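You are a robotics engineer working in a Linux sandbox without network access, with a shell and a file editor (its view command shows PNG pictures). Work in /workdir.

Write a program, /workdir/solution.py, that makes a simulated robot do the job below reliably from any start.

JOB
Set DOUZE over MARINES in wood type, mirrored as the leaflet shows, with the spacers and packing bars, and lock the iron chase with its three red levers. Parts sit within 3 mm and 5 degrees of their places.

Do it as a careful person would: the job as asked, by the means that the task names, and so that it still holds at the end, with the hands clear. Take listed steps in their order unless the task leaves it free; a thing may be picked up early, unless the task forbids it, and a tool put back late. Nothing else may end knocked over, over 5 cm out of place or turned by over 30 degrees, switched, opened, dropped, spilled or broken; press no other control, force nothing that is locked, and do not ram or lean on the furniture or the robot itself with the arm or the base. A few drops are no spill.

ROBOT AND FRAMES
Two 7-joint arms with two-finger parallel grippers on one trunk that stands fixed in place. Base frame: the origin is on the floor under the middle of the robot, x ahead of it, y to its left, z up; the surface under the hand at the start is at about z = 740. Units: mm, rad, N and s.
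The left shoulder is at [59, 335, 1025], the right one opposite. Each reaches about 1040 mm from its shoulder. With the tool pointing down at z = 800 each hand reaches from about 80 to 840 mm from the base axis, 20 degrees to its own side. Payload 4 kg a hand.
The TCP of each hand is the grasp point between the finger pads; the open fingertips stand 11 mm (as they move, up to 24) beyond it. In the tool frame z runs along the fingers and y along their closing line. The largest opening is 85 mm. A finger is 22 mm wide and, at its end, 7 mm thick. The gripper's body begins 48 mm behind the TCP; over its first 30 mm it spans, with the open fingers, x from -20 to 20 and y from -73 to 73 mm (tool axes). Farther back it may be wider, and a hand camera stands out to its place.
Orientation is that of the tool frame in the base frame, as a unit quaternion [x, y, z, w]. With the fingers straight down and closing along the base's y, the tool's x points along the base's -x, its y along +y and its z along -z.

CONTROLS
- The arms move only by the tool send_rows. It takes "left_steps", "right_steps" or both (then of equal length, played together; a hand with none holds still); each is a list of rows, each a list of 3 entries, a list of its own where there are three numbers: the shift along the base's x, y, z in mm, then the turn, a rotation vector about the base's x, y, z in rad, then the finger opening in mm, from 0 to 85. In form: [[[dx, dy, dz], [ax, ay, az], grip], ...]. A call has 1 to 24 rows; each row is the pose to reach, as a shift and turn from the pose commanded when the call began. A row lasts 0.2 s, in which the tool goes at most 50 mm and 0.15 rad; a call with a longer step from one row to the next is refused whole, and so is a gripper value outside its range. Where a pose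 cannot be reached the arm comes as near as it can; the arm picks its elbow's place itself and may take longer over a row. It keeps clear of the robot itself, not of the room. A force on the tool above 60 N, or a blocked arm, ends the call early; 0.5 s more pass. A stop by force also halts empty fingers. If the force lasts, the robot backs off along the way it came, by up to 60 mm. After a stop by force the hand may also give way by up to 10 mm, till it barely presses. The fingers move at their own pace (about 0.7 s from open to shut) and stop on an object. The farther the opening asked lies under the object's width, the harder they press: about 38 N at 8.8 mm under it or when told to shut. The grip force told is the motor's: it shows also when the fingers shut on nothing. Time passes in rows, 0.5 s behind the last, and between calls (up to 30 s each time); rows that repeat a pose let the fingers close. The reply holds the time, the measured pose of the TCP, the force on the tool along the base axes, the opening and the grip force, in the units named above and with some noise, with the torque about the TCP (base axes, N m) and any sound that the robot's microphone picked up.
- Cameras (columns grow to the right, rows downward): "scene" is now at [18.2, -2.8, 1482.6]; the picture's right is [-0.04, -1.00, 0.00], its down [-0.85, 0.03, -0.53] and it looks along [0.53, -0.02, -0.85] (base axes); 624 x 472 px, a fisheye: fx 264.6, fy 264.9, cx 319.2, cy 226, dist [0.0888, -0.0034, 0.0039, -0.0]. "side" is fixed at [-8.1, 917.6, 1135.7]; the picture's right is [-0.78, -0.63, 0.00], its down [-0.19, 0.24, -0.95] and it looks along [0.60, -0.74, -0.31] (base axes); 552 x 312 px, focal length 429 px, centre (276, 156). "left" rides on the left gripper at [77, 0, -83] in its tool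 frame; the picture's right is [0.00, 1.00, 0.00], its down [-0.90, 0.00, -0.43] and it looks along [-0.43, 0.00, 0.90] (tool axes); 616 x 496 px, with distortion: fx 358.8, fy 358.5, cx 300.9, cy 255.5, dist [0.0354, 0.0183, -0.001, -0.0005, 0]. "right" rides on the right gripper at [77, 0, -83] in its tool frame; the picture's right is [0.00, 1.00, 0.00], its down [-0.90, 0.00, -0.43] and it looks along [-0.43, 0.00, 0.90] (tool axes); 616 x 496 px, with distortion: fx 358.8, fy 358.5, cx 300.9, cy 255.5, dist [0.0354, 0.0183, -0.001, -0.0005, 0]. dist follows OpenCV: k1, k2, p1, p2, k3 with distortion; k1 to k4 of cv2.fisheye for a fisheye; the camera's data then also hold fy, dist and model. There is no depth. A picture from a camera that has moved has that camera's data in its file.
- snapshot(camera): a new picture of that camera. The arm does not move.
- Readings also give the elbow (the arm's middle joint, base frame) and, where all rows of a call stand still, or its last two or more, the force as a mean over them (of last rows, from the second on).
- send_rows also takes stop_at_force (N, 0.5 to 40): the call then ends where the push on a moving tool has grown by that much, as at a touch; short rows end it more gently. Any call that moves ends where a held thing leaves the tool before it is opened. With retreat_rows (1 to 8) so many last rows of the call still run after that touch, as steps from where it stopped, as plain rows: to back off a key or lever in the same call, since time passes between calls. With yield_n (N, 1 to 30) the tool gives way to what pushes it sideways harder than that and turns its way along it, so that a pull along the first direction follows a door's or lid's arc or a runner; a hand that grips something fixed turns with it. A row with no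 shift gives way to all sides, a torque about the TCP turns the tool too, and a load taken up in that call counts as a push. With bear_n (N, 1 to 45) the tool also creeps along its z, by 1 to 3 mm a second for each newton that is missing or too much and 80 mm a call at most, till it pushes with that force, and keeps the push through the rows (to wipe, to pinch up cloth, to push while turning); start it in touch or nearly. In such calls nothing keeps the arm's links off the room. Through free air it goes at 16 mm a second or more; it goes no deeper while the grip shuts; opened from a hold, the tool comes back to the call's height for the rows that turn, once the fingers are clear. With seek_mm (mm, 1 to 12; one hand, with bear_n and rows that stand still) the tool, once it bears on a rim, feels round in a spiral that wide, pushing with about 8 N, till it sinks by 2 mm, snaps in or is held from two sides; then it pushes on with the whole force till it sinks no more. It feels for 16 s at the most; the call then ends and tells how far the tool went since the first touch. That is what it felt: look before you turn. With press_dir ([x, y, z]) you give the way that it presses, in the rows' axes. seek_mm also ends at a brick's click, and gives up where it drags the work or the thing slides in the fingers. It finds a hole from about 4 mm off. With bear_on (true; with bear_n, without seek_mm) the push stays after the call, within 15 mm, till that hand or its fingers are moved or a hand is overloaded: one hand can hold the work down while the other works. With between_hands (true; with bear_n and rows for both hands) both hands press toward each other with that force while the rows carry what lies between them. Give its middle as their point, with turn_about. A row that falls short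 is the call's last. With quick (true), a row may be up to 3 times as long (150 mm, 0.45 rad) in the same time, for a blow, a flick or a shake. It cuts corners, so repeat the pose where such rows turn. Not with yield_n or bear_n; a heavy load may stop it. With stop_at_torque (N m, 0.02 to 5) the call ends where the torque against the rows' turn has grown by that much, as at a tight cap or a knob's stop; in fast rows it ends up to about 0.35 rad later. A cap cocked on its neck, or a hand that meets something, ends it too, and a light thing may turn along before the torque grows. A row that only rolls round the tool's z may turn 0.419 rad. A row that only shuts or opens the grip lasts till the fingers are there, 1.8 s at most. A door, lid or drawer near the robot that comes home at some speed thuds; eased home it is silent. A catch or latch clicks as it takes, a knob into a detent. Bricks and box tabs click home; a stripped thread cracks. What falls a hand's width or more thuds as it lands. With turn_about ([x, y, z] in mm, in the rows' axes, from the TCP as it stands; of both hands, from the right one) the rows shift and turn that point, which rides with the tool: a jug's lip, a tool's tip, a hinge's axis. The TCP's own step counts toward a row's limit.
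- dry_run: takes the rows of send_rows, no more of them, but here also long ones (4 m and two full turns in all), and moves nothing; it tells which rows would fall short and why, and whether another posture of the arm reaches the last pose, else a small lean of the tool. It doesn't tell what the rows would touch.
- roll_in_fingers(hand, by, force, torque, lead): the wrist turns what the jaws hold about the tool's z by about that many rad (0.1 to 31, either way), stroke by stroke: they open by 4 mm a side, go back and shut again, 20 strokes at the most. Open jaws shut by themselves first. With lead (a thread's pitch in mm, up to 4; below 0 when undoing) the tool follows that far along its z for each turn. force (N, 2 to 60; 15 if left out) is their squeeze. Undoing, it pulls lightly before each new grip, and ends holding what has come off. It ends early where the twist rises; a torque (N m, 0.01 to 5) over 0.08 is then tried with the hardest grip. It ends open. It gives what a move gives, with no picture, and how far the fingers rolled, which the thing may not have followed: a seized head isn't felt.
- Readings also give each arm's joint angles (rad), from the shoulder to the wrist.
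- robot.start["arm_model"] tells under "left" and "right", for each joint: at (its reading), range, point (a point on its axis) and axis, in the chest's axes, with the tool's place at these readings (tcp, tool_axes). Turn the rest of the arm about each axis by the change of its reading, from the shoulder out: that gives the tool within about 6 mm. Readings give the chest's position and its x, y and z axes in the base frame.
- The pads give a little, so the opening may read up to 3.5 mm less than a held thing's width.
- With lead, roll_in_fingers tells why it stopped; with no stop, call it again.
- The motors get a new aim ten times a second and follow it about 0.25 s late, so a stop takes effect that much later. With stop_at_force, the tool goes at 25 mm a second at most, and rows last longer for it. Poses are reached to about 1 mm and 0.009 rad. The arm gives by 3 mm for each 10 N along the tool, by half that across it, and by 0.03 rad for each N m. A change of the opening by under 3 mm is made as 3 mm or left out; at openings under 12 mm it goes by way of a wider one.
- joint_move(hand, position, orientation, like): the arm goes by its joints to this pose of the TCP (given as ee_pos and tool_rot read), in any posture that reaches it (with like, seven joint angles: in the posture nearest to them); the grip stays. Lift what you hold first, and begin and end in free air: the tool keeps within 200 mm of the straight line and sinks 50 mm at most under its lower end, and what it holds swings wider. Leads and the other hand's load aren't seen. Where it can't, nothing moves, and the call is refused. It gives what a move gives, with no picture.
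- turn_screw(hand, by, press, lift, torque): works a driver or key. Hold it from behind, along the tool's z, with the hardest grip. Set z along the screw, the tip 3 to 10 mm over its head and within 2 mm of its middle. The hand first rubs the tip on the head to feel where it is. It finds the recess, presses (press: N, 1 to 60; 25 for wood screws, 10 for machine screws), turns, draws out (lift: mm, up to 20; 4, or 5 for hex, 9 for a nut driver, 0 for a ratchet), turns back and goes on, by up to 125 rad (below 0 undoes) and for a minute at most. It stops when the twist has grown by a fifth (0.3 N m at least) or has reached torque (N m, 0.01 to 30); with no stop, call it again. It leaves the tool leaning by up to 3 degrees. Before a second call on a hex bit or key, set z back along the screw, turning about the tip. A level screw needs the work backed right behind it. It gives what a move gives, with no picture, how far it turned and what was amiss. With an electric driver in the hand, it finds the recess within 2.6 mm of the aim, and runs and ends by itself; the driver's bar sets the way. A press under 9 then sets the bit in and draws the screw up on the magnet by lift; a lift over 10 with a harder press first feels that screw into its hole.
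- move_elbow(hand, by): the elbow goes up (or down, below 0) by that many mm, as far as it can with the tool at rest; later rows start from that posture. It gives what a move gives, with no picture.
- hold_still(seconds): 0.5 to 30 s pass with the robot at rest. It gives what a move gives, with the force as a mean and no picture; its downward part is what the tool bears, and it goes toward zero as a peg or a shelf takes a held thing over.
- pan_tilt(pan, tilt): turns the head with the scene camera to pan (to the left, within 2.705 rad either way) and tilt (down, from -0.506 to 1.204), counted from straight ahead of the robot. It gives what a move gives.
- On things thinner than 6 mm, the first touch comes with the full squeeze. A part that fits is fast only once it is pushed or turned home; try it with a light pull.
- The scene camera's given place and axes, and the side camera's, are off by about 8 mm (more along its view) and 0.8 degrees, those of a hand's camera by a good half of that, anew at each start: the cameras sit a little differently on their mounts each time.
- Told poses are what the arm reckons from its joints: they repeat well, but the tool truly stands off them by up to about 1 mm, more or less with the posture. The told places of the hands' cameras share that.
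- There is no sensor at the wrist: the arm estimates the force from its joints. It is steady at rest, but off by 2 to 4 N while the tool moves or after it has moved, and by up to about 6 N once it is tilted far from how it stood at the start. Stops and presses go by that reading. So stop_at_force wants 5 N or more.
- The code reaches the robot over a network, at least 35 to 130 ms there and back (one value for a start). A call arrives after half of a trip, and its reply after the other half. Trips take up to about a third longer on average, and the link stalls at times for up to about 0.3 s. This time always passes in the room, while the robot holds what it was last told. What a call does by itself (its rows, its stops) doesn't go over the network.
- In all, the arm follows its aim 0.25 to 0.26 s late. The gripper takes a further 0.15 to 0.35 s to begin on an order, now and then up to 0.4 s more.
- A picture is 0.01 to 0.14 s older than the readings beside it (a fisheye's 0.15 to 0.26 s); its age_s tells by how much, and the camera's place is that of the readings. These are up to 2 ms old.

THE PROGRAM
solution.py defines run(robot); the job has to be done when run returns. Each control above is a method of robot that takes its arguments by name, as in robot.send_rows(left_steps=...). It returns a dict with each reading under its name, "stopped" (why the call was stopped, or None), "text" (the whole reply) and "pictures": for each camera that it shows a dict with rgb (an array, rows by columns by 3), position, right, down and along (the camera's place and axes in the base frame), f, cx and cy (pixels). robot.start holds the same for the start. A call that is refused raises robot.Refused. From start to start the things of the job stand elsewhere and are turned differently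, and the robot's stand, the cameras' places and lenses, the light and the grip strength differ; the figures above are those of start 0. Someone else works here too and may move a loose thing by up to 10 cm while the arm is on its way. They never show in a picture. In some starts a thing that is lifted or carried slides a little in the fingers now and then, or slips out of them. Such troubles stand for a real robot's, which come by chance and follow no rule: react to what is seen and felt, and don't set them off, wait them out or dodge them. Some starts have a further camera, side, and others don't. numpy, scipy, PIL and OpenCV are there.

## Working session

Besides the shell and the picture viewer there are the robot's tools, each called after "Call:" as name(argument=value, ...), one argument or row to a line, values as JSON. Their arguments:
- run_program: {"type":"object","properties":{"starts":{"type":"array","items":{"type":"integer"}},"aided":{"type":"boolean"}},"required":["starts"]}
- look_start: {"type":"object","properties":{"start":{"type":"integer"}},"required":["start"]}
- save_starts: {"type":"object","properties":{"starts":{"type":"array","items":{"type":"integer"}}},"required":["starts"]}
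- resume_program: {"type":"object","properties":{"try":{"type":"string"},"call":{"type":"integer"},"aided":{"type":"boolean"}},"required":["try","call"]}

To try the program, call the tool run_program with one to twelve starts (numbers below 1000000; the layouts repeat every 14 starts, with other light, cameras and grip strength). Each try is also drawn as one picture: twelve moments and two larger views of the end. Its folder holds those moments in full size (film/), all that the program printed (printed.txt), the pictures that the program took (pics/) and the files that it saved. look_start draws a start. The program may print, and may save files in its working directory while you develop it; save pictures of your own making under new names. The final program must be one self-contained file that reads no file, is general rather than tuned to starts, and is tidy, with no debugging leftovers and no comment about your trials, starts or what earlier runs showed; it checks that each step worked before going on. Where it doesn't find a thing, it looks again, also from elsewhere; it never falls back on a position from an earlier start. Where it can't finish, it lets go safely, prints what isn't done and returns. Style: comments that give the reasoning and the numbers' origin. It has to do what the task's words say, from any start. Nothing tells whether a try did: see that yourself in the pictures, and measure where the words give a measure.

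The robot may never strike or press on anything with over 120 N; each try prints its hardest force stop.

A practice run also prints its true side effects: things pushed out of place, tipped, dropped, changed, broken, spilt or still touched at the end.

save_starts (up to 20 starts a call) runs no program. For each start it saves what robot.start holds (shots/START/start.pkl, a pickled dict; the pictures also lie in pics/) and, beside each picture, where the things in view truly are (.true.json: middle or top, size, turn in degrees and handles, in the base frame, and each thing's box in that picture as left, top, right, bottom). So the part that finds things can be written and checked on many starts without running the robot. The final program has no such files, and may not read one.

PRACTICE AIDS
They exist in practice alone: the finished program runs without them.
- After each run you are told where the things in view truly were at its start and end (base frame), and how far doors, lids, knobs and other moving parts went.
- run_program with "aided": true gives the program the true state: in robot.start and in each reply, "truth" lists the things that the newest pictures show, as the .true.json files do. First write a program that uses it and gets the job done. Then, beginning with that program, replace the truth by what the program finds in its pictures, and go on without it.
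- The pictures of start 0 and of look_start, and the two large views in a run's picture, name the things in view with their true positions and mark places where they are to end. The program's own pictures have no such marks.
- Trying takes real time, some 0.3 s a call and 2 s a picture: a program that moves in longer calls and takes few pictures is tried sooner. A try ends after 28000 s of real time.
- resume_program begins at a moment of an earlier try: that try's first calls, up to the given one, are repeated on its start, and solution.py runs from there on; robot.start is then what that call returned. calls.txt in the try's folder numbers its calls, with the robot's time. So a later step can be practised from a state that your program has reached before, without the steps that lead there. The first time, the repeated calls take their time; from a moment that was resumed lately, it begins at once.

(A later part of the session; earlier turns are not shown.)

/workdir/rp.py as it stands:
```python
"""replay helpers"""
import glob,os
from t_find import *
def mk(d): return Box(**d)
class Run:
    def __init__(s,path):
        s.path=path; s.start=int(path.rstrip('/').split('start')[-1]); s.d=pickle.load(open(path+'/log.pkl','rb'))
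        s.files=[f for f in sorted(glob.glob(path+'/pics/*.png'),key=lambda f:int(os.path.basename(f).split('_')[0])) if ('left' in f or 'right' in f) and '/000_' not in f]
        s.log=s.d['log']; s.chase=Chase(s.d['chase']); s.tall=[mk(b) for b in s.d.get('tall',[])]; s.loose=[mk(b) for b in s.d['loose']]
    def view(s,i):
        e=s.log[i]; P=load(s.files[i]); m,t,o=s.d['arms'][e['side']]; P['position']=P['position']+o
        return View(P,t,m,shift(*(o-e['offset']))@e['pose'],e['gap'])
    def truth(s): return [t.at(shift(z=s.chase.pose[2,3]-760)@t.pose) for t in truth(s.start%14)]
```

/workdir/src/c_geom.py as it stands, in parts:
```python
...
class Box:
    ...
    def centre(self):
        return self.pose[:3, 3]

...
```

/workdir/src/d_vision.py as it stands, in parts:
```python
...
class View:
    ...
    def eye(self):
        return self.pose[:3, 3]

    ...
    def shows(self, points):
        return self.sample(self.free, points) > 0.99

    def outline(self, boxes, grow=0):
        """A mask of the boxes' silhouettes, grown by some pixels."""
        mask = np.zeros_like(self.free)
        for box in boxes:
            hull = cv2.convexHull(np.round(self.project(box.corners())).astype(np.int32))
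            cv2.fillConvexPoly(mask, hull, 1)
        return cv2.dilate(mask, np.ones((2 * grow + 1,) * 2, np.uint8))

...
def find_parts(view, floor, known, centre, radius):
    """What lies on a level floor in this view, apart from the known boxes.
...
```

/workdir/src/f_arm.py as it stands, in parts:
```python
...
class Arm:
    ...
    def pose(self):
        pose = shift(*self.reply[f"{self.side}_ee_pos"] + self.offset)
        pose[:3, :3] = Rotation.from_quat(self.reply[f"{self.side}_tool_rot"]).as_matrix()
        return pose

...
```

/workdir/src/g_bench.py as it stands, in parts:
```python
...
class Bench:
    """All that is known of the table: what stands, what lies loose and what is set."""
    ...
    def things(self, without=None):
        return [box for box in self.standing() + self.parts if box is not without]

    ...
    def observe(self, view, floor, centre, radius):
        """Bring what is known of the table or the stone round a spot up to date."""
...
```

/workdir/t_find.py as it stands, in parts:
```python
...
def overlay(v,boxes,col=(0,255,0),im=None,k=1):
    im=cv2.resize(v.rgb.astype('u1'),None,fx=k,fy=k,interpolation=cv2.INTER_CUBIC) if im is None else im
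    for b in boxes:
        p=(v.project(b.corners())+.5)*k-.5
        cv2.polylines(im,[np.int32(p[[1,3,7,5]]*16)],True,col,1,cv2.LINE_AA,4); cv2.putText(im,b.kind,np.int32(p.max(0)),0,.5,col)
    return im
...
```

View /workdir/runs/013_start6/film.png

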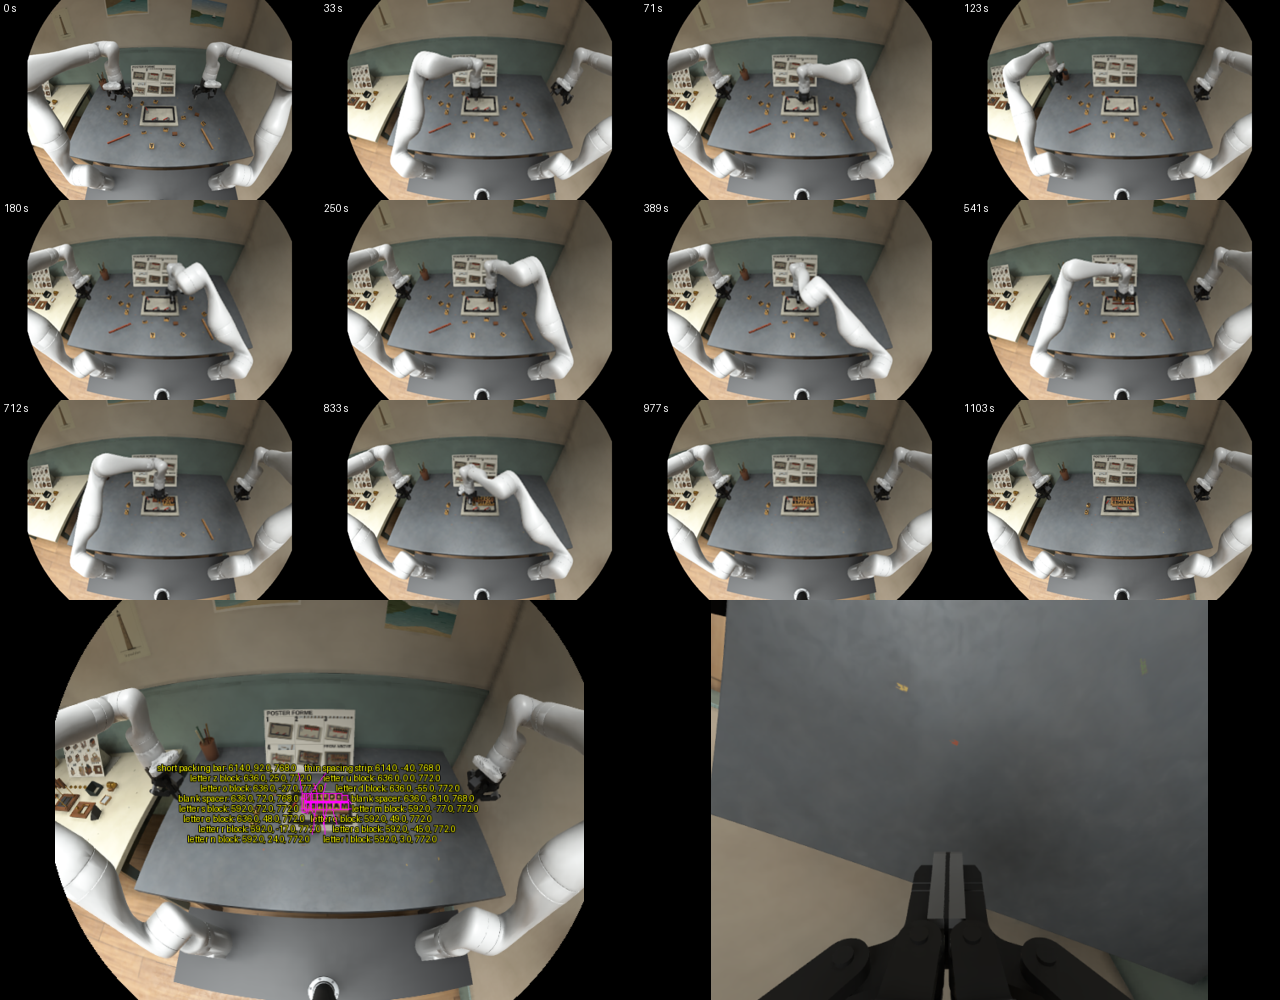

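```bash
cd /workdir && cat src/d_vision.py
```

```text
# --------------------------------------------------------------------- pictures

class View:
    """A picture with its lens distortion taken out, and where it was taken from."""

    def __init__(self, picture, tint=None, mount=np.eye(4), tool=None, gap=OPEN):
        fx, cx, cy = picture["f"], picture["cx"], picture["cy"]
        lens = np.array([[fx, 0, cx], [0, picture.get("fy", fx), cy], [0, 0, 1]])
        dist = np.array(picture.get("dist", np.zeros(5)), float)
        size = picture["rgb"].shape[1::-1]
        if picture.get("model") == "fisheye":
            # Straightened, the middle of a fisheye picture takes a larger canvas.
            size = (2 * size[0], 2 * size[1])
            self.lens = np.array([[1.5 * fx, 0, 2 * cx], [0, 1.5 * fx, 2 * cy], [0, 0, 1]])
            maps = cv2.fisheye.initUndistortRectifyMap(lens, dist, np.eye(3), self.lens, size,
                                                       cv2.CV_32FC1)
        else:
            self.lens = lens
            maps = cv2.initUndistortRectifyMap(lens, dist, None, lens, size, cv2.CV_32FC1)
        self.rgb = cv2.remap(np.asarray(picture["rgb"], np.float32), *maps, cv2.INTER_LINEAR,
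                             borderMode=cv2.BORDER_REPLICATE)
        self.told = shift(*picture["position"])
        axes = np.stack([picture["right"], picture["down"], picture["along"]], 1)
        self.told[:3, :3] = Rotation.from_matrix(axes).as_matrix()
        self.pose = self.told @ mount

        # Free: within the picture and not hidden by the hand's own fingers.
        inside = cv2.remap(np.ones(picture["rgb"].shape[:2], np.uint8), *maps, cv2.INTER_NEAREST)
        self.free = cv2.erode(inside, np.ones((7, 7), np.uint8), borderValue=0)
        if tool is not None:
            fingers = [box.at(tool @ box.pose) for box in finger_boxes(round(gap))]
            self.free &= 1 - self.outline(fingers, grow=6)

        logs = np.log(cv2.GaussianBlur(self.rgb, (0, 0), 0.6) + 6)
        self.light = logs.mean(2)
        self.ratios = logs[..., :1] - logs[..., [2, 1]]
        self.balance(np.zeros(2) if tint is None else tint)

    def balance(self, tint):
        """Red over blue, as a logarithm, does not change with shade. Counted from the
        table's own (the tint), stone and ink give up to 0.2 and wood 0.3 to 0.8.
        Red less blue, the glow, is near zero off wood too, and blurs without a bias."""
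        self.warmth, self.redness = np.moveaxis(self.ratios - tint, -1, 0).astype(np.float32)
        self.glow = self.rgb[..., 0] - np.float32(np.exp(tint[0] + 0.1)) * self.rgb[..., 2]
        self.wood = (np.clip((self.warmth - 0.15) / 0.3, 0, 1)
                     * np.clip(cv2.GaussianBlur(self.glow, (0, 0), 1.0) / 8, 0, 1))

    def tints(self, points):
        return np.stack([self.sample(self.ratios[..., k], points[self.shows(points)])
                         for k in (0, 1)], 1)

    @property
    def eye(self):
        return self.pose[:3, 3]

    def project(self, points):
        seen = (np.asarray(points, float) - self.eye) @ self.pose[:3, :3]
        depth = np.maximum(seen[..., 2:], 5.0)
        return seen[..., :2] / depth * self.lens.diagonal()[:2] + self.lens[:2, 2]

    def pixels_per_mm(self, point):
        return self.lens[0, 0] / max((point - self.eye) @ self.pose[:3, 2], 5.0)

    def sample(self, image, points):
        pixels = self.project(points)
        return map_coordinates(image, [pixels[..., 1], pixels[..., 0]], order=1, output=float)

    def shows(self, points):
        return self.sample(self.free, points) > 0.99

    def outline(self, boxes, grow=0):
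        """A mask of the boxes' silhouettes, grown by some pixels."""
        mask = np.zeros_like(self.free)
        for box in boxes:
            hull = cv2.convexHull(np.round(self.project(box.corners())).astype(np.int32))
            cv2.fillConvexPoly(mask, hull, 1)
        return cv2.dilate(mask, np.ones((2 * grow + 1,) * 2, np.uint8))

    def plan(self, image, corner, shape, step=1.0):
        """The image as a map of a level plane: from the corner (x, y, z) on, columns run
        along x and rows along y."""
        plane = np.array([[step, 0, corner[0]], [0, step, corner[1]], [0, 0, corner[2]]], float)
        plane[:, 2] -= self.eye
        seen = self.pose[:3, :3].T @ plane
        flat = cv2.warpPerspective(image, self.lens @ seen, shape,
                                   flags=cv2.INTER_LINEAR | cv2.WARP_INVERSE_MAP)
        ahead = (seen[2, 0] * np.arange(shape[0]) + seen[2, 1] * np.arange(shape[1])[:, None]
                 + seen[2, 2]) > 0
        return flat * ahead


def correlation(first, second, weight):
    total = weight.sum() + 1e-6
    first = first - (first * weight).sum() / total
    second = second - (second * weight).sum() / total
    spread = np.sqrt((first ** 2 * weight).sum() * (second ** 2 * weight).sum())
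    return float((first * second * weight).sum() / (spread + 1e-6))


COLOUR_BLUR = 1.15      # px: colour is this much softer than a drawn edge
# A box's six faces as corner numbers; the last is the one that carries a letter.
BOX_FACES = ([0, 1, 3, 2], [4, 5, 7, 6], [0, 1, 5, 4], [2, 3, 7, 6], [0, 2, 6, 4], [1, 3, 7, 5])


class Window:
    """The piece of a view round one part, in which that part is drawn and compared."""

    def __init__(self, view, part, others=()):
        self.view, self.part = view, part
        self.scale = view.pixels_per_mm(part.centre)
        pixels = view.project(part.corners())
        limit = np.array(view.free.shape[::-1])
        self.low = np.clip(pixels.min(0) - 12 * self.scale, 0, limit - 8).astype(int)
        self.high = np.clip(pixels.max(0) + 12 * self.scale, self.low + 8, limit).astype(int)
        self.cut = np.s_[self.low[1]:self.high[1], self.low[0]:self.high[0]]
        self.fine = 4 if np.prod(self.high - self.low) < 40000 else 2
        self.seen = view.glow[self.cut]
        self.body = CORNERS * part.size
        self.body[1::2, 2] -= RELIEF * (part.kind in GLYPHS)

        # Where a neighbour shows, this part's edge does not. Only a taller
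        # neighbour, though, can cover this part's top.
        taller = [box for box in others if box.top > part.top + 2]
        own_top = self.draw(part.pose, [*(self.normals(part.pose)[:, 2] > 0.7), 1]) > 0.5
        hidden = (view.outline(others, grow=2)[self.cut] > 0) & ~own_top
        hidden |= view.outline(taller, grow=2)[self.cut] > 0
        self.usable = (view.free[self.cut] * ~hidden).astype(np.float32)

    @staticmethod
    def normals(pose):
        return np.array([side * axis for axis in pose[:3, :3].T for side in (-1, 1)])

    def draw(self, pose, shades):
        """The part, with a shade for each face and one for the ink. It is drawn finer
        than the picture, to get the share of each pixel."""
        shape = self.high - self.low
        canvas = np.zeros(shape[::-1] * self.fine, np.float32)

        def fill(outlines, shade):
            pixels = [(self.view.project(points) - self.low + 0.5) * self.fine - 0.5
                      for points in outlines]
            cv2.fillPoly(canvas, [np.int32(np.round(16 * p)) for p in pixels], float(shade), shift=4)
        corners = apply(pose, self.body)
        facing = [(self.view.eye - corners[face[0]]) @ normal > 0
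                  for face, normal in zip(BOX_FACES, self.normals(pose))]
        for face, shade in itertools.compress(zip(BOX_FACES, shades), facing):
            fill([corners[face]], shade)
        if self.part.kind in GLYPHS and facing[-1]:
            # The raised letter's flanks are inked too.
            for z in self.part.size[2] / 2 - np.linspace(0, RELIEF, 3):
                fill([apply(pose, np.c_[outline, np.full(len(outline), z)])
                      for outline in GLYPHS[self.part.kind]], shades[-1])
        return cv2.resize(canvas, shape, interpolation=cv2.INTER_AREA)

    def drawn(self, pose, shades):
        return cv2.GaussianBlur(self.draw(pose, shades), (0, 0), COLOUR_BLUR)

    def near(self, pose, margin):
        """Weights: the usable pixels on the part and within a margin (mm) of it."""
        outside = np.uint8(self.draw(pose, np.ones(7)) < 0.5)
        away = cv2.distanceTransform(outside, cv2.DIST_L2, 3)
        return self.usable * (away < margin * self.scale + 1)

    def usual_shades(self, pose):
        """Against a face that looks up, the sides glow about 0.65 and the ink 0.15."""
        return np.r_[0.65 + 0.35 * np.maximum(self.normals(pose)[:, 2], 0), 0.15]

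    def shades(self, pose):
        """The shades as this picture has them, within what light and shadow can do."""
        used, usual = self.near(pose, 4) > 0, self.usual_shades(pose)
        layers = np.stack([self.drawn(pose, unit)[used] for unit in np.eye(7)], 1)
        terms = np.c_[layers @ usual, layers, np.ones(len(layers))].astype(float)
        damping = np.diag([1e-6] + [4 * self.scale ** 2] * 7 + [1e-6])
        solved = np.linalg.solve(terms.T @ terms + damping, terms.T @ self.seen[used])
        return usual + np.clip(solved[1:8] / max(solved[0], 3), -0.3, [0.4] * 6 + [0.2])

    def fit(self, pose, motion, freedoms, blurs):
        """Move the drawn part onto the seen one, by Gauss-Newton from coarse to fine.

        motion(pose, amounts) gives the moved pose; a unit of each amount should be
        about a millimetre. What the picture does not tell stays as it was."""
        for blur in blurs:
            weight = self.near(pose, 3 + 1.5 * blur)
            used = weight > 0
            if used.sum() < 50:
                break
            shades = self.usual_shades(pose) if blur > 1 else self.shades(pose)

            def soft(image):
                return cv2.GaussianBlur(image * weight, (0, 0), blur * self.scale)[used]
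            seen, level = soft(self.seen), soft(np.float32(1))
            for _ in range(5):
                drawn = soft(self.drawn(pose, shades))
                slopes = [(soft(self.drawn(motion(pose, 0.4 * unit), shades)) - drawn) / 0.4
                          for unit in np.eye(freedoms)]
                terms = np.stack(slopes + [drawn, level], 1).astype(float)
                damping = np.diag([0.01 * self.scale ** 2] * freedoms + [1e-6, 1e-6])
                solved = np.linalg.solve(terms.T @ terms + damping, terms.T @ seen)
                amounts = np.clip(solved[:freedoms] / max(solved[freedoms], 3), -3, 3)
                pose = motion(pose, amounts)
                if np.abs(amounts).max() < 0.1 * blur:
                    break
        return pose

    def likeness(self, pose):
        """How well the picture agrees with the drawn part: 1 at best."""
        weight = self.near(pose, 4)
        if weight.sum() < 50:
            return 0.0
        return correlation(cv2.GaussianBlur(self.seen, (0, 0), 0.7),
                           cv2.GaussianBlur(self.drawn(pose, self.shades(pose)), (0, 0), 0.7), weight)

    def share_shown(self):
        points = self.part.surface(6.0)
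        return self.view.shows(points[points[:, 2] > self.part.centre[2]]).mean()


def slide(pose, amounts):
    """The three freedoms of a part that lies flat."""
    return shift(amounts[0], amounts[1]) @ about(pose[:3, 3], turn(z=amounts[2] / 30)) @ pose


def lying(kind, x, y, floor, yaw, attitude=np.eye(4)):
    part = part_at(kind, turn(z=yaw) @ attitude)
    return part.at(shift(x, y, floor + part.height / 2) @ part.pose)


def match(view, part, others=(), blurs=(3.0, 1.5, 0.4)):
    """The part, slid to where the view shows it, and a score from 0 to 1."""
    window = Window(view, part, others)
    found = part.at(window.fit(part.pose, slide, 3, blurs))
    found.seen_from = np.linalg.norm(view.eye - found.centre)
    window = Window(view, found, others)
    if window.share_shown() < (0.45 if max(part.size) > 100 else 0.85):
        return found, 0.0
    return found, window.likeness(found.pose)


PATCH = 25      # half the side of a letter's template, mm: the widest block's half diagonal


@functools.lru_cache(maxsize=None)
def letter_bank():
    """Every letter's face at every 10 degrees, at 1 px a mm, with the block's mask."""
    names, faces, masks = [], [], []
    for letter, yaw in itertools.product(GLYPHS, np.radians(np.arange(0, 360, 10))):
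        def drawn(outlines):
            canvas = np.zeros((8 * PATCH,) * 2, np.uint8)
            corners = [(o @ turn(z=yaw)[:2, :2].T + PATCH + 0.5) * 4 for o in outlines]
            cv2.fillPoly(canvas, [c.astype(np.int32) for c in corners], 255)
            return cv2.resize(canvas, (2 * PATCH,) * 2, interpolation=cv2.INTER_AREA) / 255
        mask = drawn([(CORNERS * SIZES[letter])[[0, 2, 6, 4], :2]])
        face = 1 - cv2.GaussianBlur(drawn(GLYPHS[letter]), (0, 0), 1.0)
        face = (face - (face * mask).sum() / mask.sum()) * mask
        names.append((letter, yaw))
        faces.append(face.ravel() / np.linalg.norm(face))
        masks.append(mask.ravel())
    return names, np.float32(faces).T, np.float32(masks).T


def read_letter(view, x, y, floor, others=()):
    """The letter that lies face up within 8 mm of a spot, and its score."""
    names, faces, masks = letter_bank()
    corner = np.array([x - PATCH - 8, y - PATCH - 8, floor + SIZES["E"][2] - 1])
    glow = view.plan(view.glow, corner, (2 * PATCH + 16,) * 2)
    patches = np.lib.stride_tricks.sliding_window_view(cv2.GaussianBlur(glow, (0, 0), 1.0),
                                                       (2 * PATCH,) * 2)[::2, ::2]
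    rows = patches.reshape(-1, 4 * PATCH ** 2)
    spread = rows ** 2 @ masks - (rows @ masks) ** 2 / masks.sum(0)
    scores = rows @ faces / np.sqrt(np.maximum(spread, 0) + 100)
    best, tried = (None, 0.0), []
    for index in np.argsort(-scores.max(0)):
        letter, yaw = names[index]
        if len(tried) == 5 or scores[:, index].max() < max(0.4, scores.max() - 0.2):
            break
        if any(name == letter and abs(wrap(yaw - other)) < 0.7 for name, other in tried):
            continue
        tried.append((letter, yaw))
        row, column = np.unravel_index(scores[:, index].argmax(), patches.shape[:2])
        guess = lying(letter, x - 8 + 2 * column, y - 8 + 2 * row, floor, yaw)
        best = max(best, match(view, guess, others, (1.5, 0.4)), key=lambda pair: pair[1])
    return best


def plain_guesses(view, centre, length, yaw, floor):
    """Spacers and bars that a patch of bare wood of this length could be."""
    # Red over green against red over blue: bars give 0.44, spacers 0.54, the strip 0.75.
    spot = centre + [[dx, dy, 0] for dx in (-2, 0, 2) for dy in (-2, 0, 2)]
    hue = view.sample(view.redness, spot).mean() / max(view.sample(view.warmth, spot).mean(), 0.1)
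    if length > 130:
        kind, turns = "strip" if hue > 0.58 else "long bar", [0]
    elif length > 70:
        kind, turns = "short bar", [np.pi / 2]
    else:
        kind, turns = "spacer", np.arange(4) * np.pi / 4 if hue > 0.46 else []
    return [lying(kind, *centre[:2], floor, yaw + extra) for extra in turns]


GOOD_MATCH = 0.9


def find_parts(view, floor, known, centre, radius):
    """What lies on a level floor in this view, apart from the known boxes.

    Returns the recognised parts, and the patches of wood that are none of them
    as boxes of kind "wood"."""
    corner = np.array([centre[0] - radius, centre[1] - radius, floor + 21])
    shape = (2 * radius,) * 2
    found = []

    def fits(part):
        return not any(overlap(part, other) for other in [*known, *found] if other.kind in SIZES)

    def unexplained(height):
        usable = view.free & (1 - view.outline([*known, *found], grow=3))
        return [view.plan(image, [*corner[:2], floor + height], shape)
                for image in (view.wood * usable, np.float32(usable))]

    # A letter shows as a dent of ink in a patch of wood.
    wood, usable = unexplained(21)
    closed = cv2.morphologyEx(wood, cv2.MORPH_CLOSE,
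                              cv2.getStructuringElement(cv2.MORPH_ELLIPSE, (21, 21)))
    ink = cv2.GaussianBlur((closed - wood) * usable, (0, 0), 9)
    while ink.max() > 0.05:
        row, column = np.unravel_index(ink.argmax(), ink.shape)
        part, score = read_letter(view, corner[0] + column, corner[1] + row, floor, [*known, *found])
        if score > GOOD_MATCH and fits(part):
            found.append(part)
            cv2.circle(ink, np.int32(part.centre[:2] - corner[:2]), 25, 0, -1)
        cv2.circle(ink, (column, row), 13, 0, -1)

    wood, usable = unexplained(10)
    patches = cv2.morphologyEx(np.uint8(wood > 0.4), cv2.MORPH_OPEN, np.ones((5, 5), np.uint8))
    edge = cv2.dilate(np.uint8(view.plan(np.float32(view.free), [*corner[:2], floor + 10], shape)
                               < 0.5), np.ones((9, 9), np.uint8))
    strays = []
    for outline in cv2.findContours(patches, cv2.RETR_EXTERNAL, cv2.CHAIN_APPROX_NONE)[0]:
        middle, (length, width), degrees = cv2.minAreaRect(outline)
        if length < width:
            length, width, degrees = width, length, degrees + 90
        if not 250 < cv2.contourArea(outline) < 9000:       # less is a chip or an ink stain
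            continue
        spot = np.array([*(corner[:2] + middle), floor + 10])
        whole = not edge[outline[:, 0, 1], outline[:, 0, 0]].any()
        guesses = plain_guesses(view, spot, length, np.radians(degrees), floor) if whole else []
        part, score = max((match(view, guess, [*known, *found]) for guess in guesses),
                          key=lambda pair: pair[1], default=(None, 0.0))
        if score > GOOD_MATCH and fits(part):
            found.append(part)
        else:
            strays.append(Box("wood", shift(*spot[:2], floor + 12) @ turn(z=np.radians(degrees)),
                              (length, width, 24), seen_from=np.linalg.norm(view.eye - spot)
                              if whole else np.inf))
    return found, strays
```

```bash
cd /workdir && cat src/e_chase.py rp.py crop.py ed.py t_see.py; ls runs/013_start7/pics | head -40
```

```text
# -------------------------------------------------------- the chase and the room

def frame_round(us, vs, z, margin=0.0, count=12):
    """Points round a rectangle, set out by a margin, and the outward normal at each."""
    points, normals = [], []
    for axis, side in itertools.product((0, 1), (0, 1)):
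        point, normal = np.full((count, 3), float(z)), np.zeros((count, 3))
        normal[:, axis] = 2 * side - 1
        point[:, axis] = (us, vs)[axis][side] + margin * normal[0, axis]
        point[:, 1 - axis] = np.interp(np.linspace(0.08, 0.92, count), (0, 1), (us, vs)[1 - axis])
        points.append(point)
        normals.append(normal)
    return np.vstack(points), np.vstack(normals)


def find_pattern(view, bright, dark, guess, spread):
    """The level pose, within a spread (x, y, yaw) of a guess, that lays the bright points
    on light and the dark points on dark. Also gives their correlation there."""
    points = np.vstack([bright, dark])
    signs = np.r_[np.ones(len(bright)) / len(bright), -np.ones(len(dark)) / len(dark)]
    signs /= np.linalg.norm(signs)
    step = np.array([8.0, 8.0, 0.06])       # well within the width of a rail, also at its ends
    for _ in range(3):
        light = cv2.GaussianBlur(view.light, (0, 0), 0.4 * step[0] * view.pixels_per_mm(guess[:3, 3]))
        xs, ys, yaws = (np.arange(-s, s + d / 2, d) for s, d in zip(spread, step))
        moves = np.array(list(itertools.product(xs, ys, [0])))
        best, start = -1.0, guess
        for yaw in yaws:
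            turned = start @ turn(z=yaw)
            seen = view.sample(light, apply(turned, points) + moves[:, None])
            scores = seen @ signs / (seen.std(1) + 0.1) / np.sqrt(len(points))
            if scores.max() > best:
                best, guess = scores.max(), shift(*moves[scores.argmax()]) @ turned
        spread, step = step, step / 3
    return guess, best


class Chase:
    """Where the chase lies and how far its levers are turned."""

    def __init__(self, pose):
        self.pose = pose
        self.turned = [0.0] * len(LEVERS)

    @classmethod
    def find(cls, view, guess, spread):
        """The dark iron frame on the pale stone, and a score for it."""
        inner = (0, INNER[0]), (0, INNER[1])
        bright = [frame_round(*inner, 0, -10)[0], frame_round(STONE[:2], STONE[2:], 0, -8)[0]]
        dark = [frame_round(*inner, RAIL_HEIGHT, RAIL_WIDTH / 2)[0],
                frame_round(STONE[:2], STONE[2:], -STONE_HEIGHT, 25, 6)[0]]
        pose, score = find_pattern(view, np.vstack(bright), np.vstack(dark), guess, spread)
        return cls(pose), score

    @property
    def middle(self):
        return apply(self.pose, [INNER[0] / 2, INNER[1] / 2, 0])

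    def within_work_area(self, point):
        return np.hypot(*(point - self.middle)[:2] / WORK_AREA) < 1

    def table_tint(self, views):
        """The colour of the table round the stone, to one camera."""
        table = apply(self.pose, frame_round(STONE[:2], STONE[2:], -STONE_HEIGHT, 28, 20)[0])
        return np.median(np.vstack([view.tints(table) for view in views]), axis=0)

    def lever_frame(self, index, turned):
        """On the stone at the pivot, with x along the lever."""
        pivot, direction = LEVERS[index]
        return self.pose @ shift(*pivot) @ turn(z=direction + turned)

    def lever(self, index, turned):
        return span("lever", self.lever_frame(index, turned), (0, LEVER_LENGTH),
                    (-LEVER_WIDTH / 2, LEVER_WIDTH / 2), (LEVER_TOP - 8, LEVER_TOP))

    def read_lever(self, view, index):
        """How far a lever is turned, by where its red lies, and how red it is there."""
        angles = np.radians(np.arange(-30, 150, 0.5))
        top = np.array(list(itertools.product(np.linspace(16, 36, 9), (-2.5, 0, 2.5), [LEVER_TOP - 1])))
        red = np.array([view.sample(view.redness - view.warmth / 2, apply(
            self.lever_frame(index, angle), top)).mean() for angle in angles])
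        weights = np.maximum(red - 0.7 * red.max(), 1e-9)
        return np.average(angles, weights=weights), red.max()

    def cam(self, index, turned):
        """The round cam, whose lobe leads the lever by a third of a turn, and its post."""
        frame = self.lever_frame(index, turned)
        lobe = frame @ turn(z=LEVER_SWING) @ shift(CAM_THROW)
        return [span("cam", lobe, *[(-CAM_RADIUS, CAM_RADIUS)] * 2, (0, CAM_HEIGHT), CAM_RADIUS),
                span("post", frame, *[(-POST_RADIUS, POST_RADIUS)] * 2, (0, LEVER_TOP), POST_RADIUS)]

    def stone(self):
        return span("stone", self.pose, STONE[:2], STONE[2:], (-STONE_HEIGHT, 0))

    def rails(self):
        (u, v), w = INNER, RAIL_WIDTH
        return [span("rail", self.pose, us, vs, (0, RAIL_HEIGHT)) for us, vs in (
            ((-w, u + w), (-w, 0)), ((-w, u + w), (v, v + w)), ((-w, 0), (0, v)), ((u, u + w), (0, v)))]

    def ironwork(self):
        return self.rails() + [box for index, turned in enumerate(self.turned)
                               for box in (self.lever(index, turned), *self.cam(index, turned))]


def find_leaflet(view, chase):
    """The white board behind the chase, as a box that takes in its prop, and a score."""
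    def on_board(margin):
        points = frame_round((0, LEAFLET_SLOPE), (-LEAFLET_WIDTH / 2, LEAFLET_WIDTH / 2), 0, margin)[0]
        return apply(slope, points)
    slope = turn(y=LEAFLET_LEAN - np.pi / 2)
    guess = shift(*chase.middle + [230, 0, -STONE_HEIGHT])
    foot, score = find_pattern(view, np.vstack([on_board(-7), on_board(-25)]),
                               np.vstack([on_board(12), on_board(35)]), guess, (150, 350, 0.45))
    # The scene camera places it within about 20 mm.
    return span("leaflet", foot @ slope, (0, LEAFLET_SLOPE + 10),
                (-LEAFLET_WIDTH / 2 - 10, LEAFLET_WIDTH / 2 + 10), (-120, 10)), score


def find_patches(view, chase, leaflet):
    """The wood-coloured patches on the table, in the head's picture: spots where parts may
    lie, and boxes for the patches that are too broad for a part, such as the pencil pot."""
    view.balance(chase.table_tint([view]))
    corner = chase.middle - [400, 800, STONE_HEIGHT - 10]
    free = 1 - view.outline([chase.stone(), *chase.ironwork(), leaflet])
    wood = np.uint8(view.plan(view.wood * free, corner, (400, 533), 3) > 0.25)
    wood = cv2.morphologyEx(wood, cv2.MORPH_CLOSE, np.ones((3, 3), np.uint8))
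    spots, tall = [], []
    for outline in cv2.findContours(wood, cv2.RETR_EXTERNAL, cv2.CHAIN_APPROX_NONE)[0]:
        points = corner + 3 * np.c_[outline[:, 0], np.zeros(len(outline))]
        area = 9 * cv2.contourArea(outline)
        middle = points.mean(0)
        if 150 < area < 6500 and chase.within_work_area(middle):
            spots.append(middle)
        elif 6500 < area < 50000 and middle[0] > chase.middle[0]:
            # A tall thing's picture is drawn out away from the camera; its foot is nearest.
            rays = points - [*view.eye[:2], corner[2]]
            nearest = rays[np.linalg.norm(rays, axis=1).argmin()]
            foot = np.r_[view.eye[:2], corner[2]] + nearest * (1 + 35 / np.linalg.norm(nearest))
            tall.append(span("pot", shift(*foot), (-65, 65), (-65, 65), (-10, 230), 65))
    return spots, tall


def chase_edges():
    """Points on the top edges of stone and rails, the normals that point off their solid,
    and whether the picture gets lighter (1) or darker (-1) that way."""
    inner = (0, INNER[0]), (0, INNER[1])
    outer = [(low - RAIL_WIDTH, high + RAIL_WIDTH) for low, high in inner]
    points, normals = zip(frame_round(STONE[:2], STONE[2:], 0, count=20),
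                          frame_round(*outer, RAIL_HEIGHT, count=20),
                          frame_round(*inner, RAIL_HEIGHT, count=20))
    return (np.vstack(points), np.vstack([normals[0], normals[1], -normals[2]]),
            np.repeat([-1, 1, 1], len(points[0])))


def calibrate(views, chase_pose):
    """The camera's true seat on its hand and the chase's pose, from views all round it.

    Only edges that are seen against what lies behind them are used, as they are sharp
    whatever the light. Also gives the median misfit in pixels."""
    points, normals, lighter = chase_edges()
    greys = [cv2.GaussianBlur(view.rgb.mean(2), (0, 0), 0.7) for view in views]

    def unpack(values):
        mount = shift(*values[:3]) @ turn(*values[3:6] / 500)
        for view in views:
            view.pose = view.told @ mount
        return mount, chase_pose @ shift(*values[6:8]) @ turn(z=values[8] / 500)

    def edges_in(view, grey, pose, reach):
        spots, outward = apply(pose, points), normals @ pose[:3, :3].T
        offsets = np.arange(-reach, reach + 0.1, 0.2)
        lines = spots[:, None] + offsets[:, None] * outward[:, None]
        along = np.cross(outward, [0, 0, 1.0])[:, None]
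        slope = np.gradient(sum(view.sample(grey, lines + k * along) for k in (-1.5, 0, 1.5)), axis=1)
        slope *= lighter[:, None] / 3 / 0.2
        peak = slope.argmax(1)
        good = (((view.eye - spots) * outward).sum(1) < 0) & view.shows(lines).all(1)
        good &= (slope.max(1) > 4) & (peak > 0) & (peak < len(offsets) - 1)
        seen = lines[good, peak[good]]
        pixels = view.project(seen)
        tangent = view.project(seen + along[good, 0]) - pixels
        return good, pixels, tangent[:, ::-1] * [1, -1] / np.linalg.norm(tangent, axis=1)[:, None]

    def misfit(values, edges):
        spots = apply(unpack(values)[1], points)
        return np.concatenate([((view.project(spots[good]) - pixels) * across).sum(1)
                               for view, (good, pixels, across) in zip(views, edges)] + [values / 10])

    values = np.zeros(9)
    for reach in (11, 7, 4, 2.5, 2.5):
        pose = unpack(values)[1]
        edges = [edges_in(view, grey, pose, reach) for view, grey in zip(views, greys)]
        fit = least_squares(misfit, values, args=(edges,), loss="cauchy", f_scale=reach / 4)
        values = fit.x
    enough = len(fit.fun) > 50 * len(views)
    return (*unpack(values), np.median(np.abs(fit.fun)) if enough else np.inf)
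"""replay helpers"""
import glob,os
from t_find import *
def mk(d): return Box(**d)
class Run:
        s.path=path; s.start=int(path.rstrip('/').split('start')[-1]); s.d=pickle.load(open(path+'/log.pkl','rb'))
        s.files=[f for f in sorted(glob.glob(path+'/pics/*.png'),key=lambda f:int(os.path.basename(f).split('_')[0])) if ('left' in f or 'right' in f) and '/000_' not in f]
        s.log=s.d['log']; s.chase=Chase(s.d['chase']); s.tall=[mk(b) for b in s.d.get('tall',[])]; s.loose=[mk(b) for b in s.d['loose']]
    def view(s,i):
        e=s.log[i]; P=load(s.files[i]); m,t,o=s.d['arms'][e['side']]; P['position']=P['position']+o
        return View(P,t,m,shift(*(o-e['offset']))@e['pose'],e['gap'])
    def truth(s): return [t.at(shift(z=s.chase.pose[2,3]-760)@t.pose) for t in truth(s.start%14)]
"""crop.py run size scale idx... : crops round the chase's middle (or u,v) -> v/a.png"""
import sys
from rp import *
r=Run(sys.argv[1]); u,v,half=map(float,sys.argv[2].split(',')); cols=int(sys.argv[3]); out=[]
for i in map(int,sys.argv[4:]):
    V=r.view(i); p=apply(r.chase.pose,[u,v,15]); c=V.project(p); h=int(half*V.pixels_per_mm(p))
    M=np.float32([[200/h,0,200-c[0]*200/h],[0,200/h,200-c[1]*200/h]])
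    im=cv2.warpAffine(np.clip(V.rgb*1.2,0,255).astype(np.uint8),M,(400,400),flags=cv2.INTER_CUBIC)
    cv2.putText(im,str(i),(5,20),0,0.7,(255,255,0),2); out.append(im)
while len(out)%cols: out.append(np.zeros_like(out[0]))
cv2.imwrite('v/a.png',np.vstack([np.hstack(out[k:k+cols]) for k in range(0,len(out),cols)])[...,::-1])
def sub(path, old, new):
    path='/workdir/src/'+path+'.py'
    s=open(path).read(); assert s.count(old)==1,(path,old[:70],s.count(old)); open(path,'w').write(s.replace(old,new))
def cut(path, start, end, new):
    path='/workdir/src/'+path+'.py'
    s=open(path).read(); assert s.count(start)==1,(path,start,s.count(start)); a=s.index(start); b=s.index(end,a) if end else len(s)
    open(path,'w').write(s[:a]+new+s[b:])
from rp import *
ims=[]
for a in sys.argv[1:]:
    p,i=a.split(':'); r=Run('runs/'+p); v=r.view(int(i)); B=Bench(r.chase,r.tall); F,S=find_parts(v,B.table_z,B.things(),None,300)
    im=overlay(v,S,(255,0,255),overlay(v,F)); im[v.free==0]//=2; ims.append(np.vstack([im,np.dstack([v.wood*255]*3).astype('u1')]))
im=np.hstack(ims); k=min(1,2000/im.shape[1]); Image.fromarray(cv2.resize(im,None,fx=k,fy=k,interpolation=cv2.INTER_AREA)).save('v/a.png')
000_left.json
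000_left.png
000_right.json
000_right.png
000_scene.json
000_scene.png
000_side.json
000_side.png
006_scene.json
006_scene.png
009_left.json
009_left.png
011_left.json
011_left.png
013_left.json
013_left.png
016_left.json
016_left.png
018_left.json
018_left.png
020_left.json
020_left.png
023_left.json
023_left.png
025_left.json
025_left.png
035_right.json
035_right.png
038_right.json
038_right.png
040_right.json
040_right.png
042_right.json
042_right.png
045_right.json
045_right.png
047_right.json
047_right.png
049_right.json
049_right.png
```

```bash
cd /workdir && export OMP_NUM_THREADS=1 && cat > t_see.py <<'E'
from rp import *
# t_see.py run:idx ... ; overlay of what find_parts makes of the table in these pictures
ims=[]
for a in sys.argv[1:]:
    p,i=a.split(':'); r=Run('runs/'+p); v=r.view(int(i)); B=Bench(r.chase,r.tall)
    c=v.eye+v.pose[:3,2]*(B.table_z-v.eye[2])/v.pose[2,2]
    F,S=find_parts(v,B.table_z,B.things(),c,300)
    print(a,[(b.kind,b.centre[:2].round()) for b in F],[(b.centre[:2].round(),np.round(b.size[:2]),round(b.seen_from,0)) for b in S])
    im=overlay(v,S,(255,0,255),overlay(v,F)); im[v.free==0]//=2; ims.append(np.vstack([im,np.dstack([v.wood*255]*3).astype('u1')]))
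im=np.hstack(ims); k=min(1,2000/im.shape[1]); Image.fromarray(cv2.resize(im,None,fx=k,fy=k,interpolation=cv2.INTER_AREA)).save('v/a.png')
E
python - <<'E'
from rp import *
r=Run('runs/013_start7')
for i in range(16,81):
    v=r.view(i)
    a=v.shows(np.array([[723,-234,755.]]))[0]; b=v.shows(np.array([[654,-372,755.]]))[0]
    if a or b: print(i,r.log[i]['side'],a,b,round(np.linalg.norm(v.eye-[723,-234,755])),round(np.linalg.norm(v.eye-[654,-372,755])))
E
```

```text
16 right False True 341 271
18 right False True 285 285
26 right True False 273 341
27 right True False 234 326
38 right False True 243 182
44 right True False 407 481
45 right True False 389 456
46 right True False 451 506
55 right False True 324 305
57 right False True 296 264
61 right False True 274 314
64 left True False 256 344
```

```bash
cd /workdir && export OMP_NUM_THREADS=1 && python t_see.py 013_start7:16 013_start7:18 013_start7:64 013_start7:57
```

```text
013_start7:16 [('Z', array([ 595., -397.])), ('E', array([ 595., -244.])), ('short bar', array([ 655., -372.]))] [(array([ 514., -276.]), array([48., 30.]), inf)]
013_start7:18 [('E', array([ 595., -245.])), ('U', array([ 512., -277.])), ('E', array([ 432., -171.])), ('Z', array([ 595., -398.]))] [(array([ 394., -121.]), array([40., 23.]), inf), (array([ 651., -390.]), array([54., 17.]), inf)]
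013_start7:64 [] []
013_start7:57 [('E', array([ 595., -244.])), ('short bar', array([ 656., -367.]))] []
```

View /workdir/v/a.png

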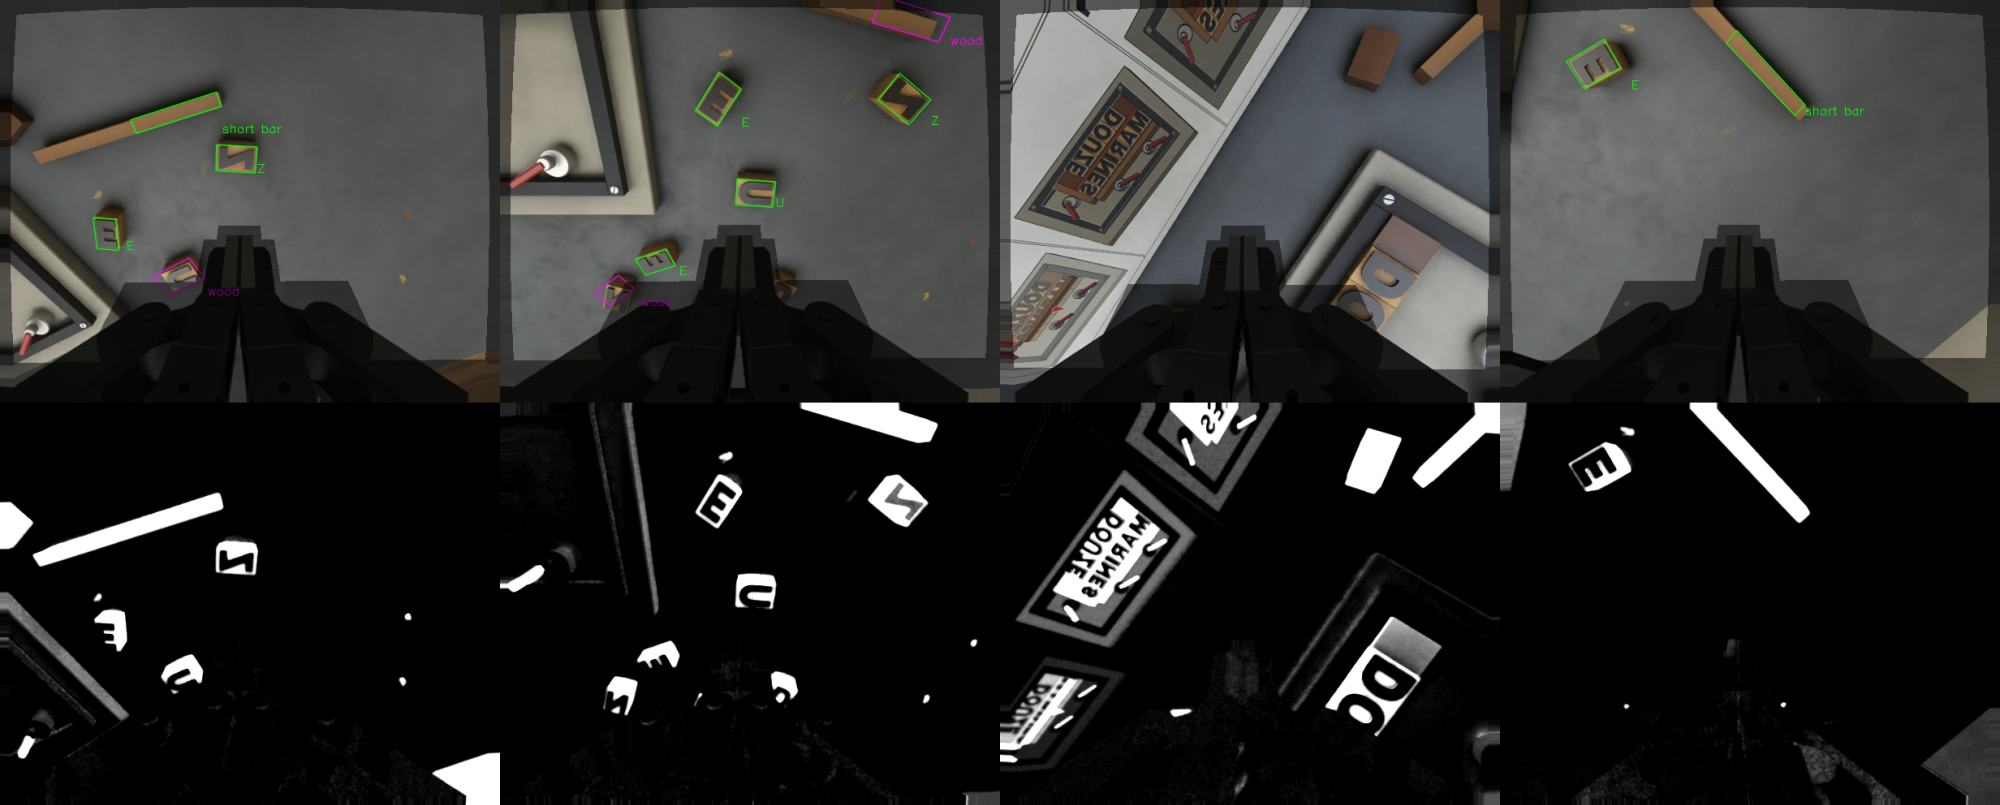

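```bash
cd /workdir && export OMP_NUM_THREADS=1 && python - <<'E'
from rp import *
ims=[]
for p,idx in (('013_start7',(16,64,57)),('013_start10',(16,))):
  r=Run('runs/'+p)
  print([(b.kind,b.centre.round(),np.round(b.size)) for b in r.tall])
  for i in idx:
    v=r.view(i); im=np.clip(v.rgb,0,255).astype('u1')
    for k,b in enumerate(r.tall):
        m=v.outline([b]); im[...,k%3][m>0]=200
    ims.append(im)
cv2.imwrite('v/a.png',cv2.resize(np.hstack(ims),None,fx=.7,fy=.7)[...,::-1])
E
```

```text
[('leaflet', array([922., -73., 849.]), array([316., 446., 130.])), ('pot', array([928., 591., 859.]), array([130., 130., 240.])), ('pot', array([ 707., -260.,  859.]), array([130., 130., 240.]))]
[('leaflet', array([970., -46., 849.]), array([316., 446., 130.])), ('pot', array([993., 581., 859.]), array([130., 130., 240.]))]
```

View /workdir/v/a.png

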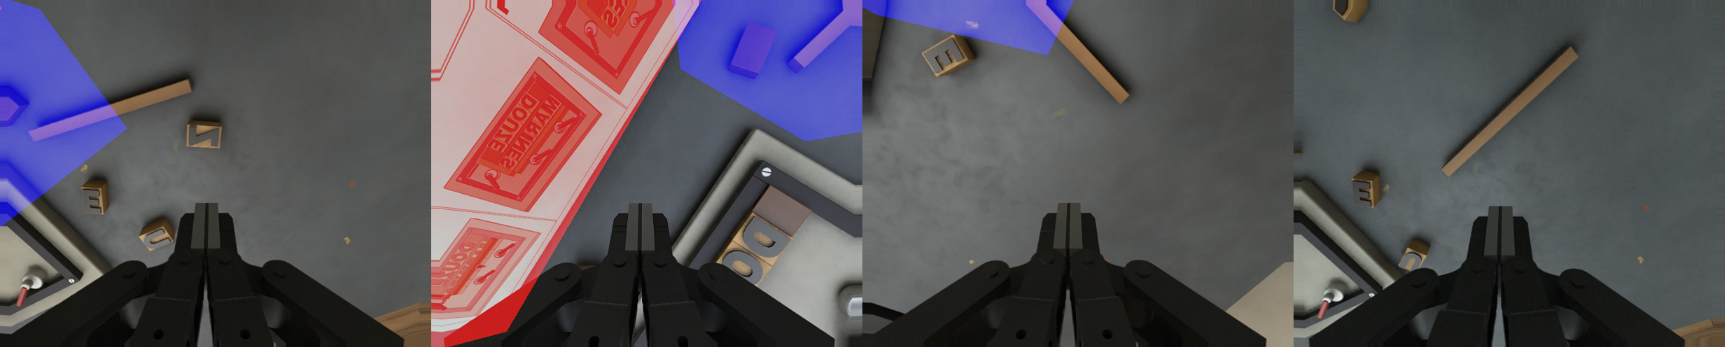

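```bash
cd /workdir && export OMP_NUM_THREADS=1 && sed -n 1,5p runs/013_start10/notes.txt | cut -c1-900; python - <<'E'
from rp import *
r=Run('runs/013_start10')
for i in range(16,64):
    v=r.view(i); p=np.array([[673.6,-376.5,755.]])
    if v.shows(p)[0]: print(i,r.log[i]['side'],round(np.linalg.norm(v.eye-p[0])))
E
grep -n "==" runs/013_start10/notes.txt
```

```text
fixtures [ 698.67 -142.67] 0.68 [965.82 -45.52 849.33] 0.67 #-1 c5
left 8 [ 1.81  1.83 -0.1 ] [ 3.47  7.59 -3.67] [ 704.33 -142.69  759.46] 90.03 0.18 #7 c24
right 8 [ 1.85  1.62 -0.91] [-3.72  1.74 -4.81] [ 704.64 -144.44  759.1 ] 90.0 0.19 #15 c45
A 453.6 18.6 -0 @269 | C 560.6 239.1 94 @268 | D 480.0 -97.1 -176 @302 | E 844.9 -349.6 -76 @270 | E 689.4 -238.4 -129 @278 | I 879.9 234.1 -77 @283 | M 756.0 216.3 77 @257 | N 782.9 -190.5 -112 @268 | O 423.3 201.7 -43 @267 | P 631.0 239.1 90 @284 | R 818.6 326.1 -121 @270 | S 577.6 301.9 167 @291 | U 580.6 -223.4 -149 @332 | Z 534.8 -345.4 55 @268 | long bar 683.9 -419.5 103 @270 | short bar 577.6 147.9 -90 @269 | spacer 453.0 -249.1 151 @271 | spacer 774.4 -42.8 114 @273 | strip 584.2 449.3 97 @271 | wood 239.1 -343.3 90 @inf #30 c80
== 0 spacer 168.7 #30 c80
16 right 273
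17 right 307
20 right 309
41 right 301
43 right 207
46 right 260
5:== 0 spacer 168.7 #30 c80
14:== 1 D 224.6 #33 c100
23:== 2 O 265.1 #36 c119
32:== 3 U 312.7 #39 c140
46:== 4 Z 374.5 #45 c172
56:== 5 E 416.3 #48 c191
65:== 6 spacer 460.3 #51 c211
74:== 7 strip 505.9 #54 c231
83:== 8 M 549.9 #57 c251
92:== 9 A 594.9 #60 c271
101:== 10 R 634.0 #63 c290
```

```bash
cd /workdir && export OMP_NUM_THREADS=1 && python - <<'E'
from rp import *
r=Run('runs/013_start10')
ims=[]
B=Bench(r.chase,r.tall)
for i,c in ((16,(684,-400)),(43,(582,-225)),(46,(535,-346))):
    v=r.view(i); B.observe(v,B.table_z,np.array([*c,750.]),280 if i==16 else 110)
    print(i,[(b.kind,b.centre[:2].round(),round(b.seen_from,0)) for b in B.loose])
    ims.append(overlay(v,B.loose))
cv2.imwrite('v/a.png',cv2.resize(np.hstack(ims),None,fx=.8,fy=.8)[...,::-1])
E
```

```text
16 [('E', array([ 690., -237.]), np.float64(339.0)), ('long bar', array([ 684., -419.]), np.float64(270.0)), ('wood', array([ 590., -235.]), inf)]
43 [('E', array([ 690., -237.]), np.float64(339.0)), ('long bar', array([ 684., -419.]), np.float64(270.0)), ('U', array([ 617., -315.]), np.float64(201.0)), ('Z', array([ 534., -345.]), np.float64(247.0))]
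46 [('E', array([ 690., -237.]), np.float64(339.0)), ('long bar', array([ 684., -419.]), np.float64(270.0)), ('U', array([ 617., -315.]), np.float64(201.0)), ('Z', array([ 535., -344.]), np.float64(201.0))]
```

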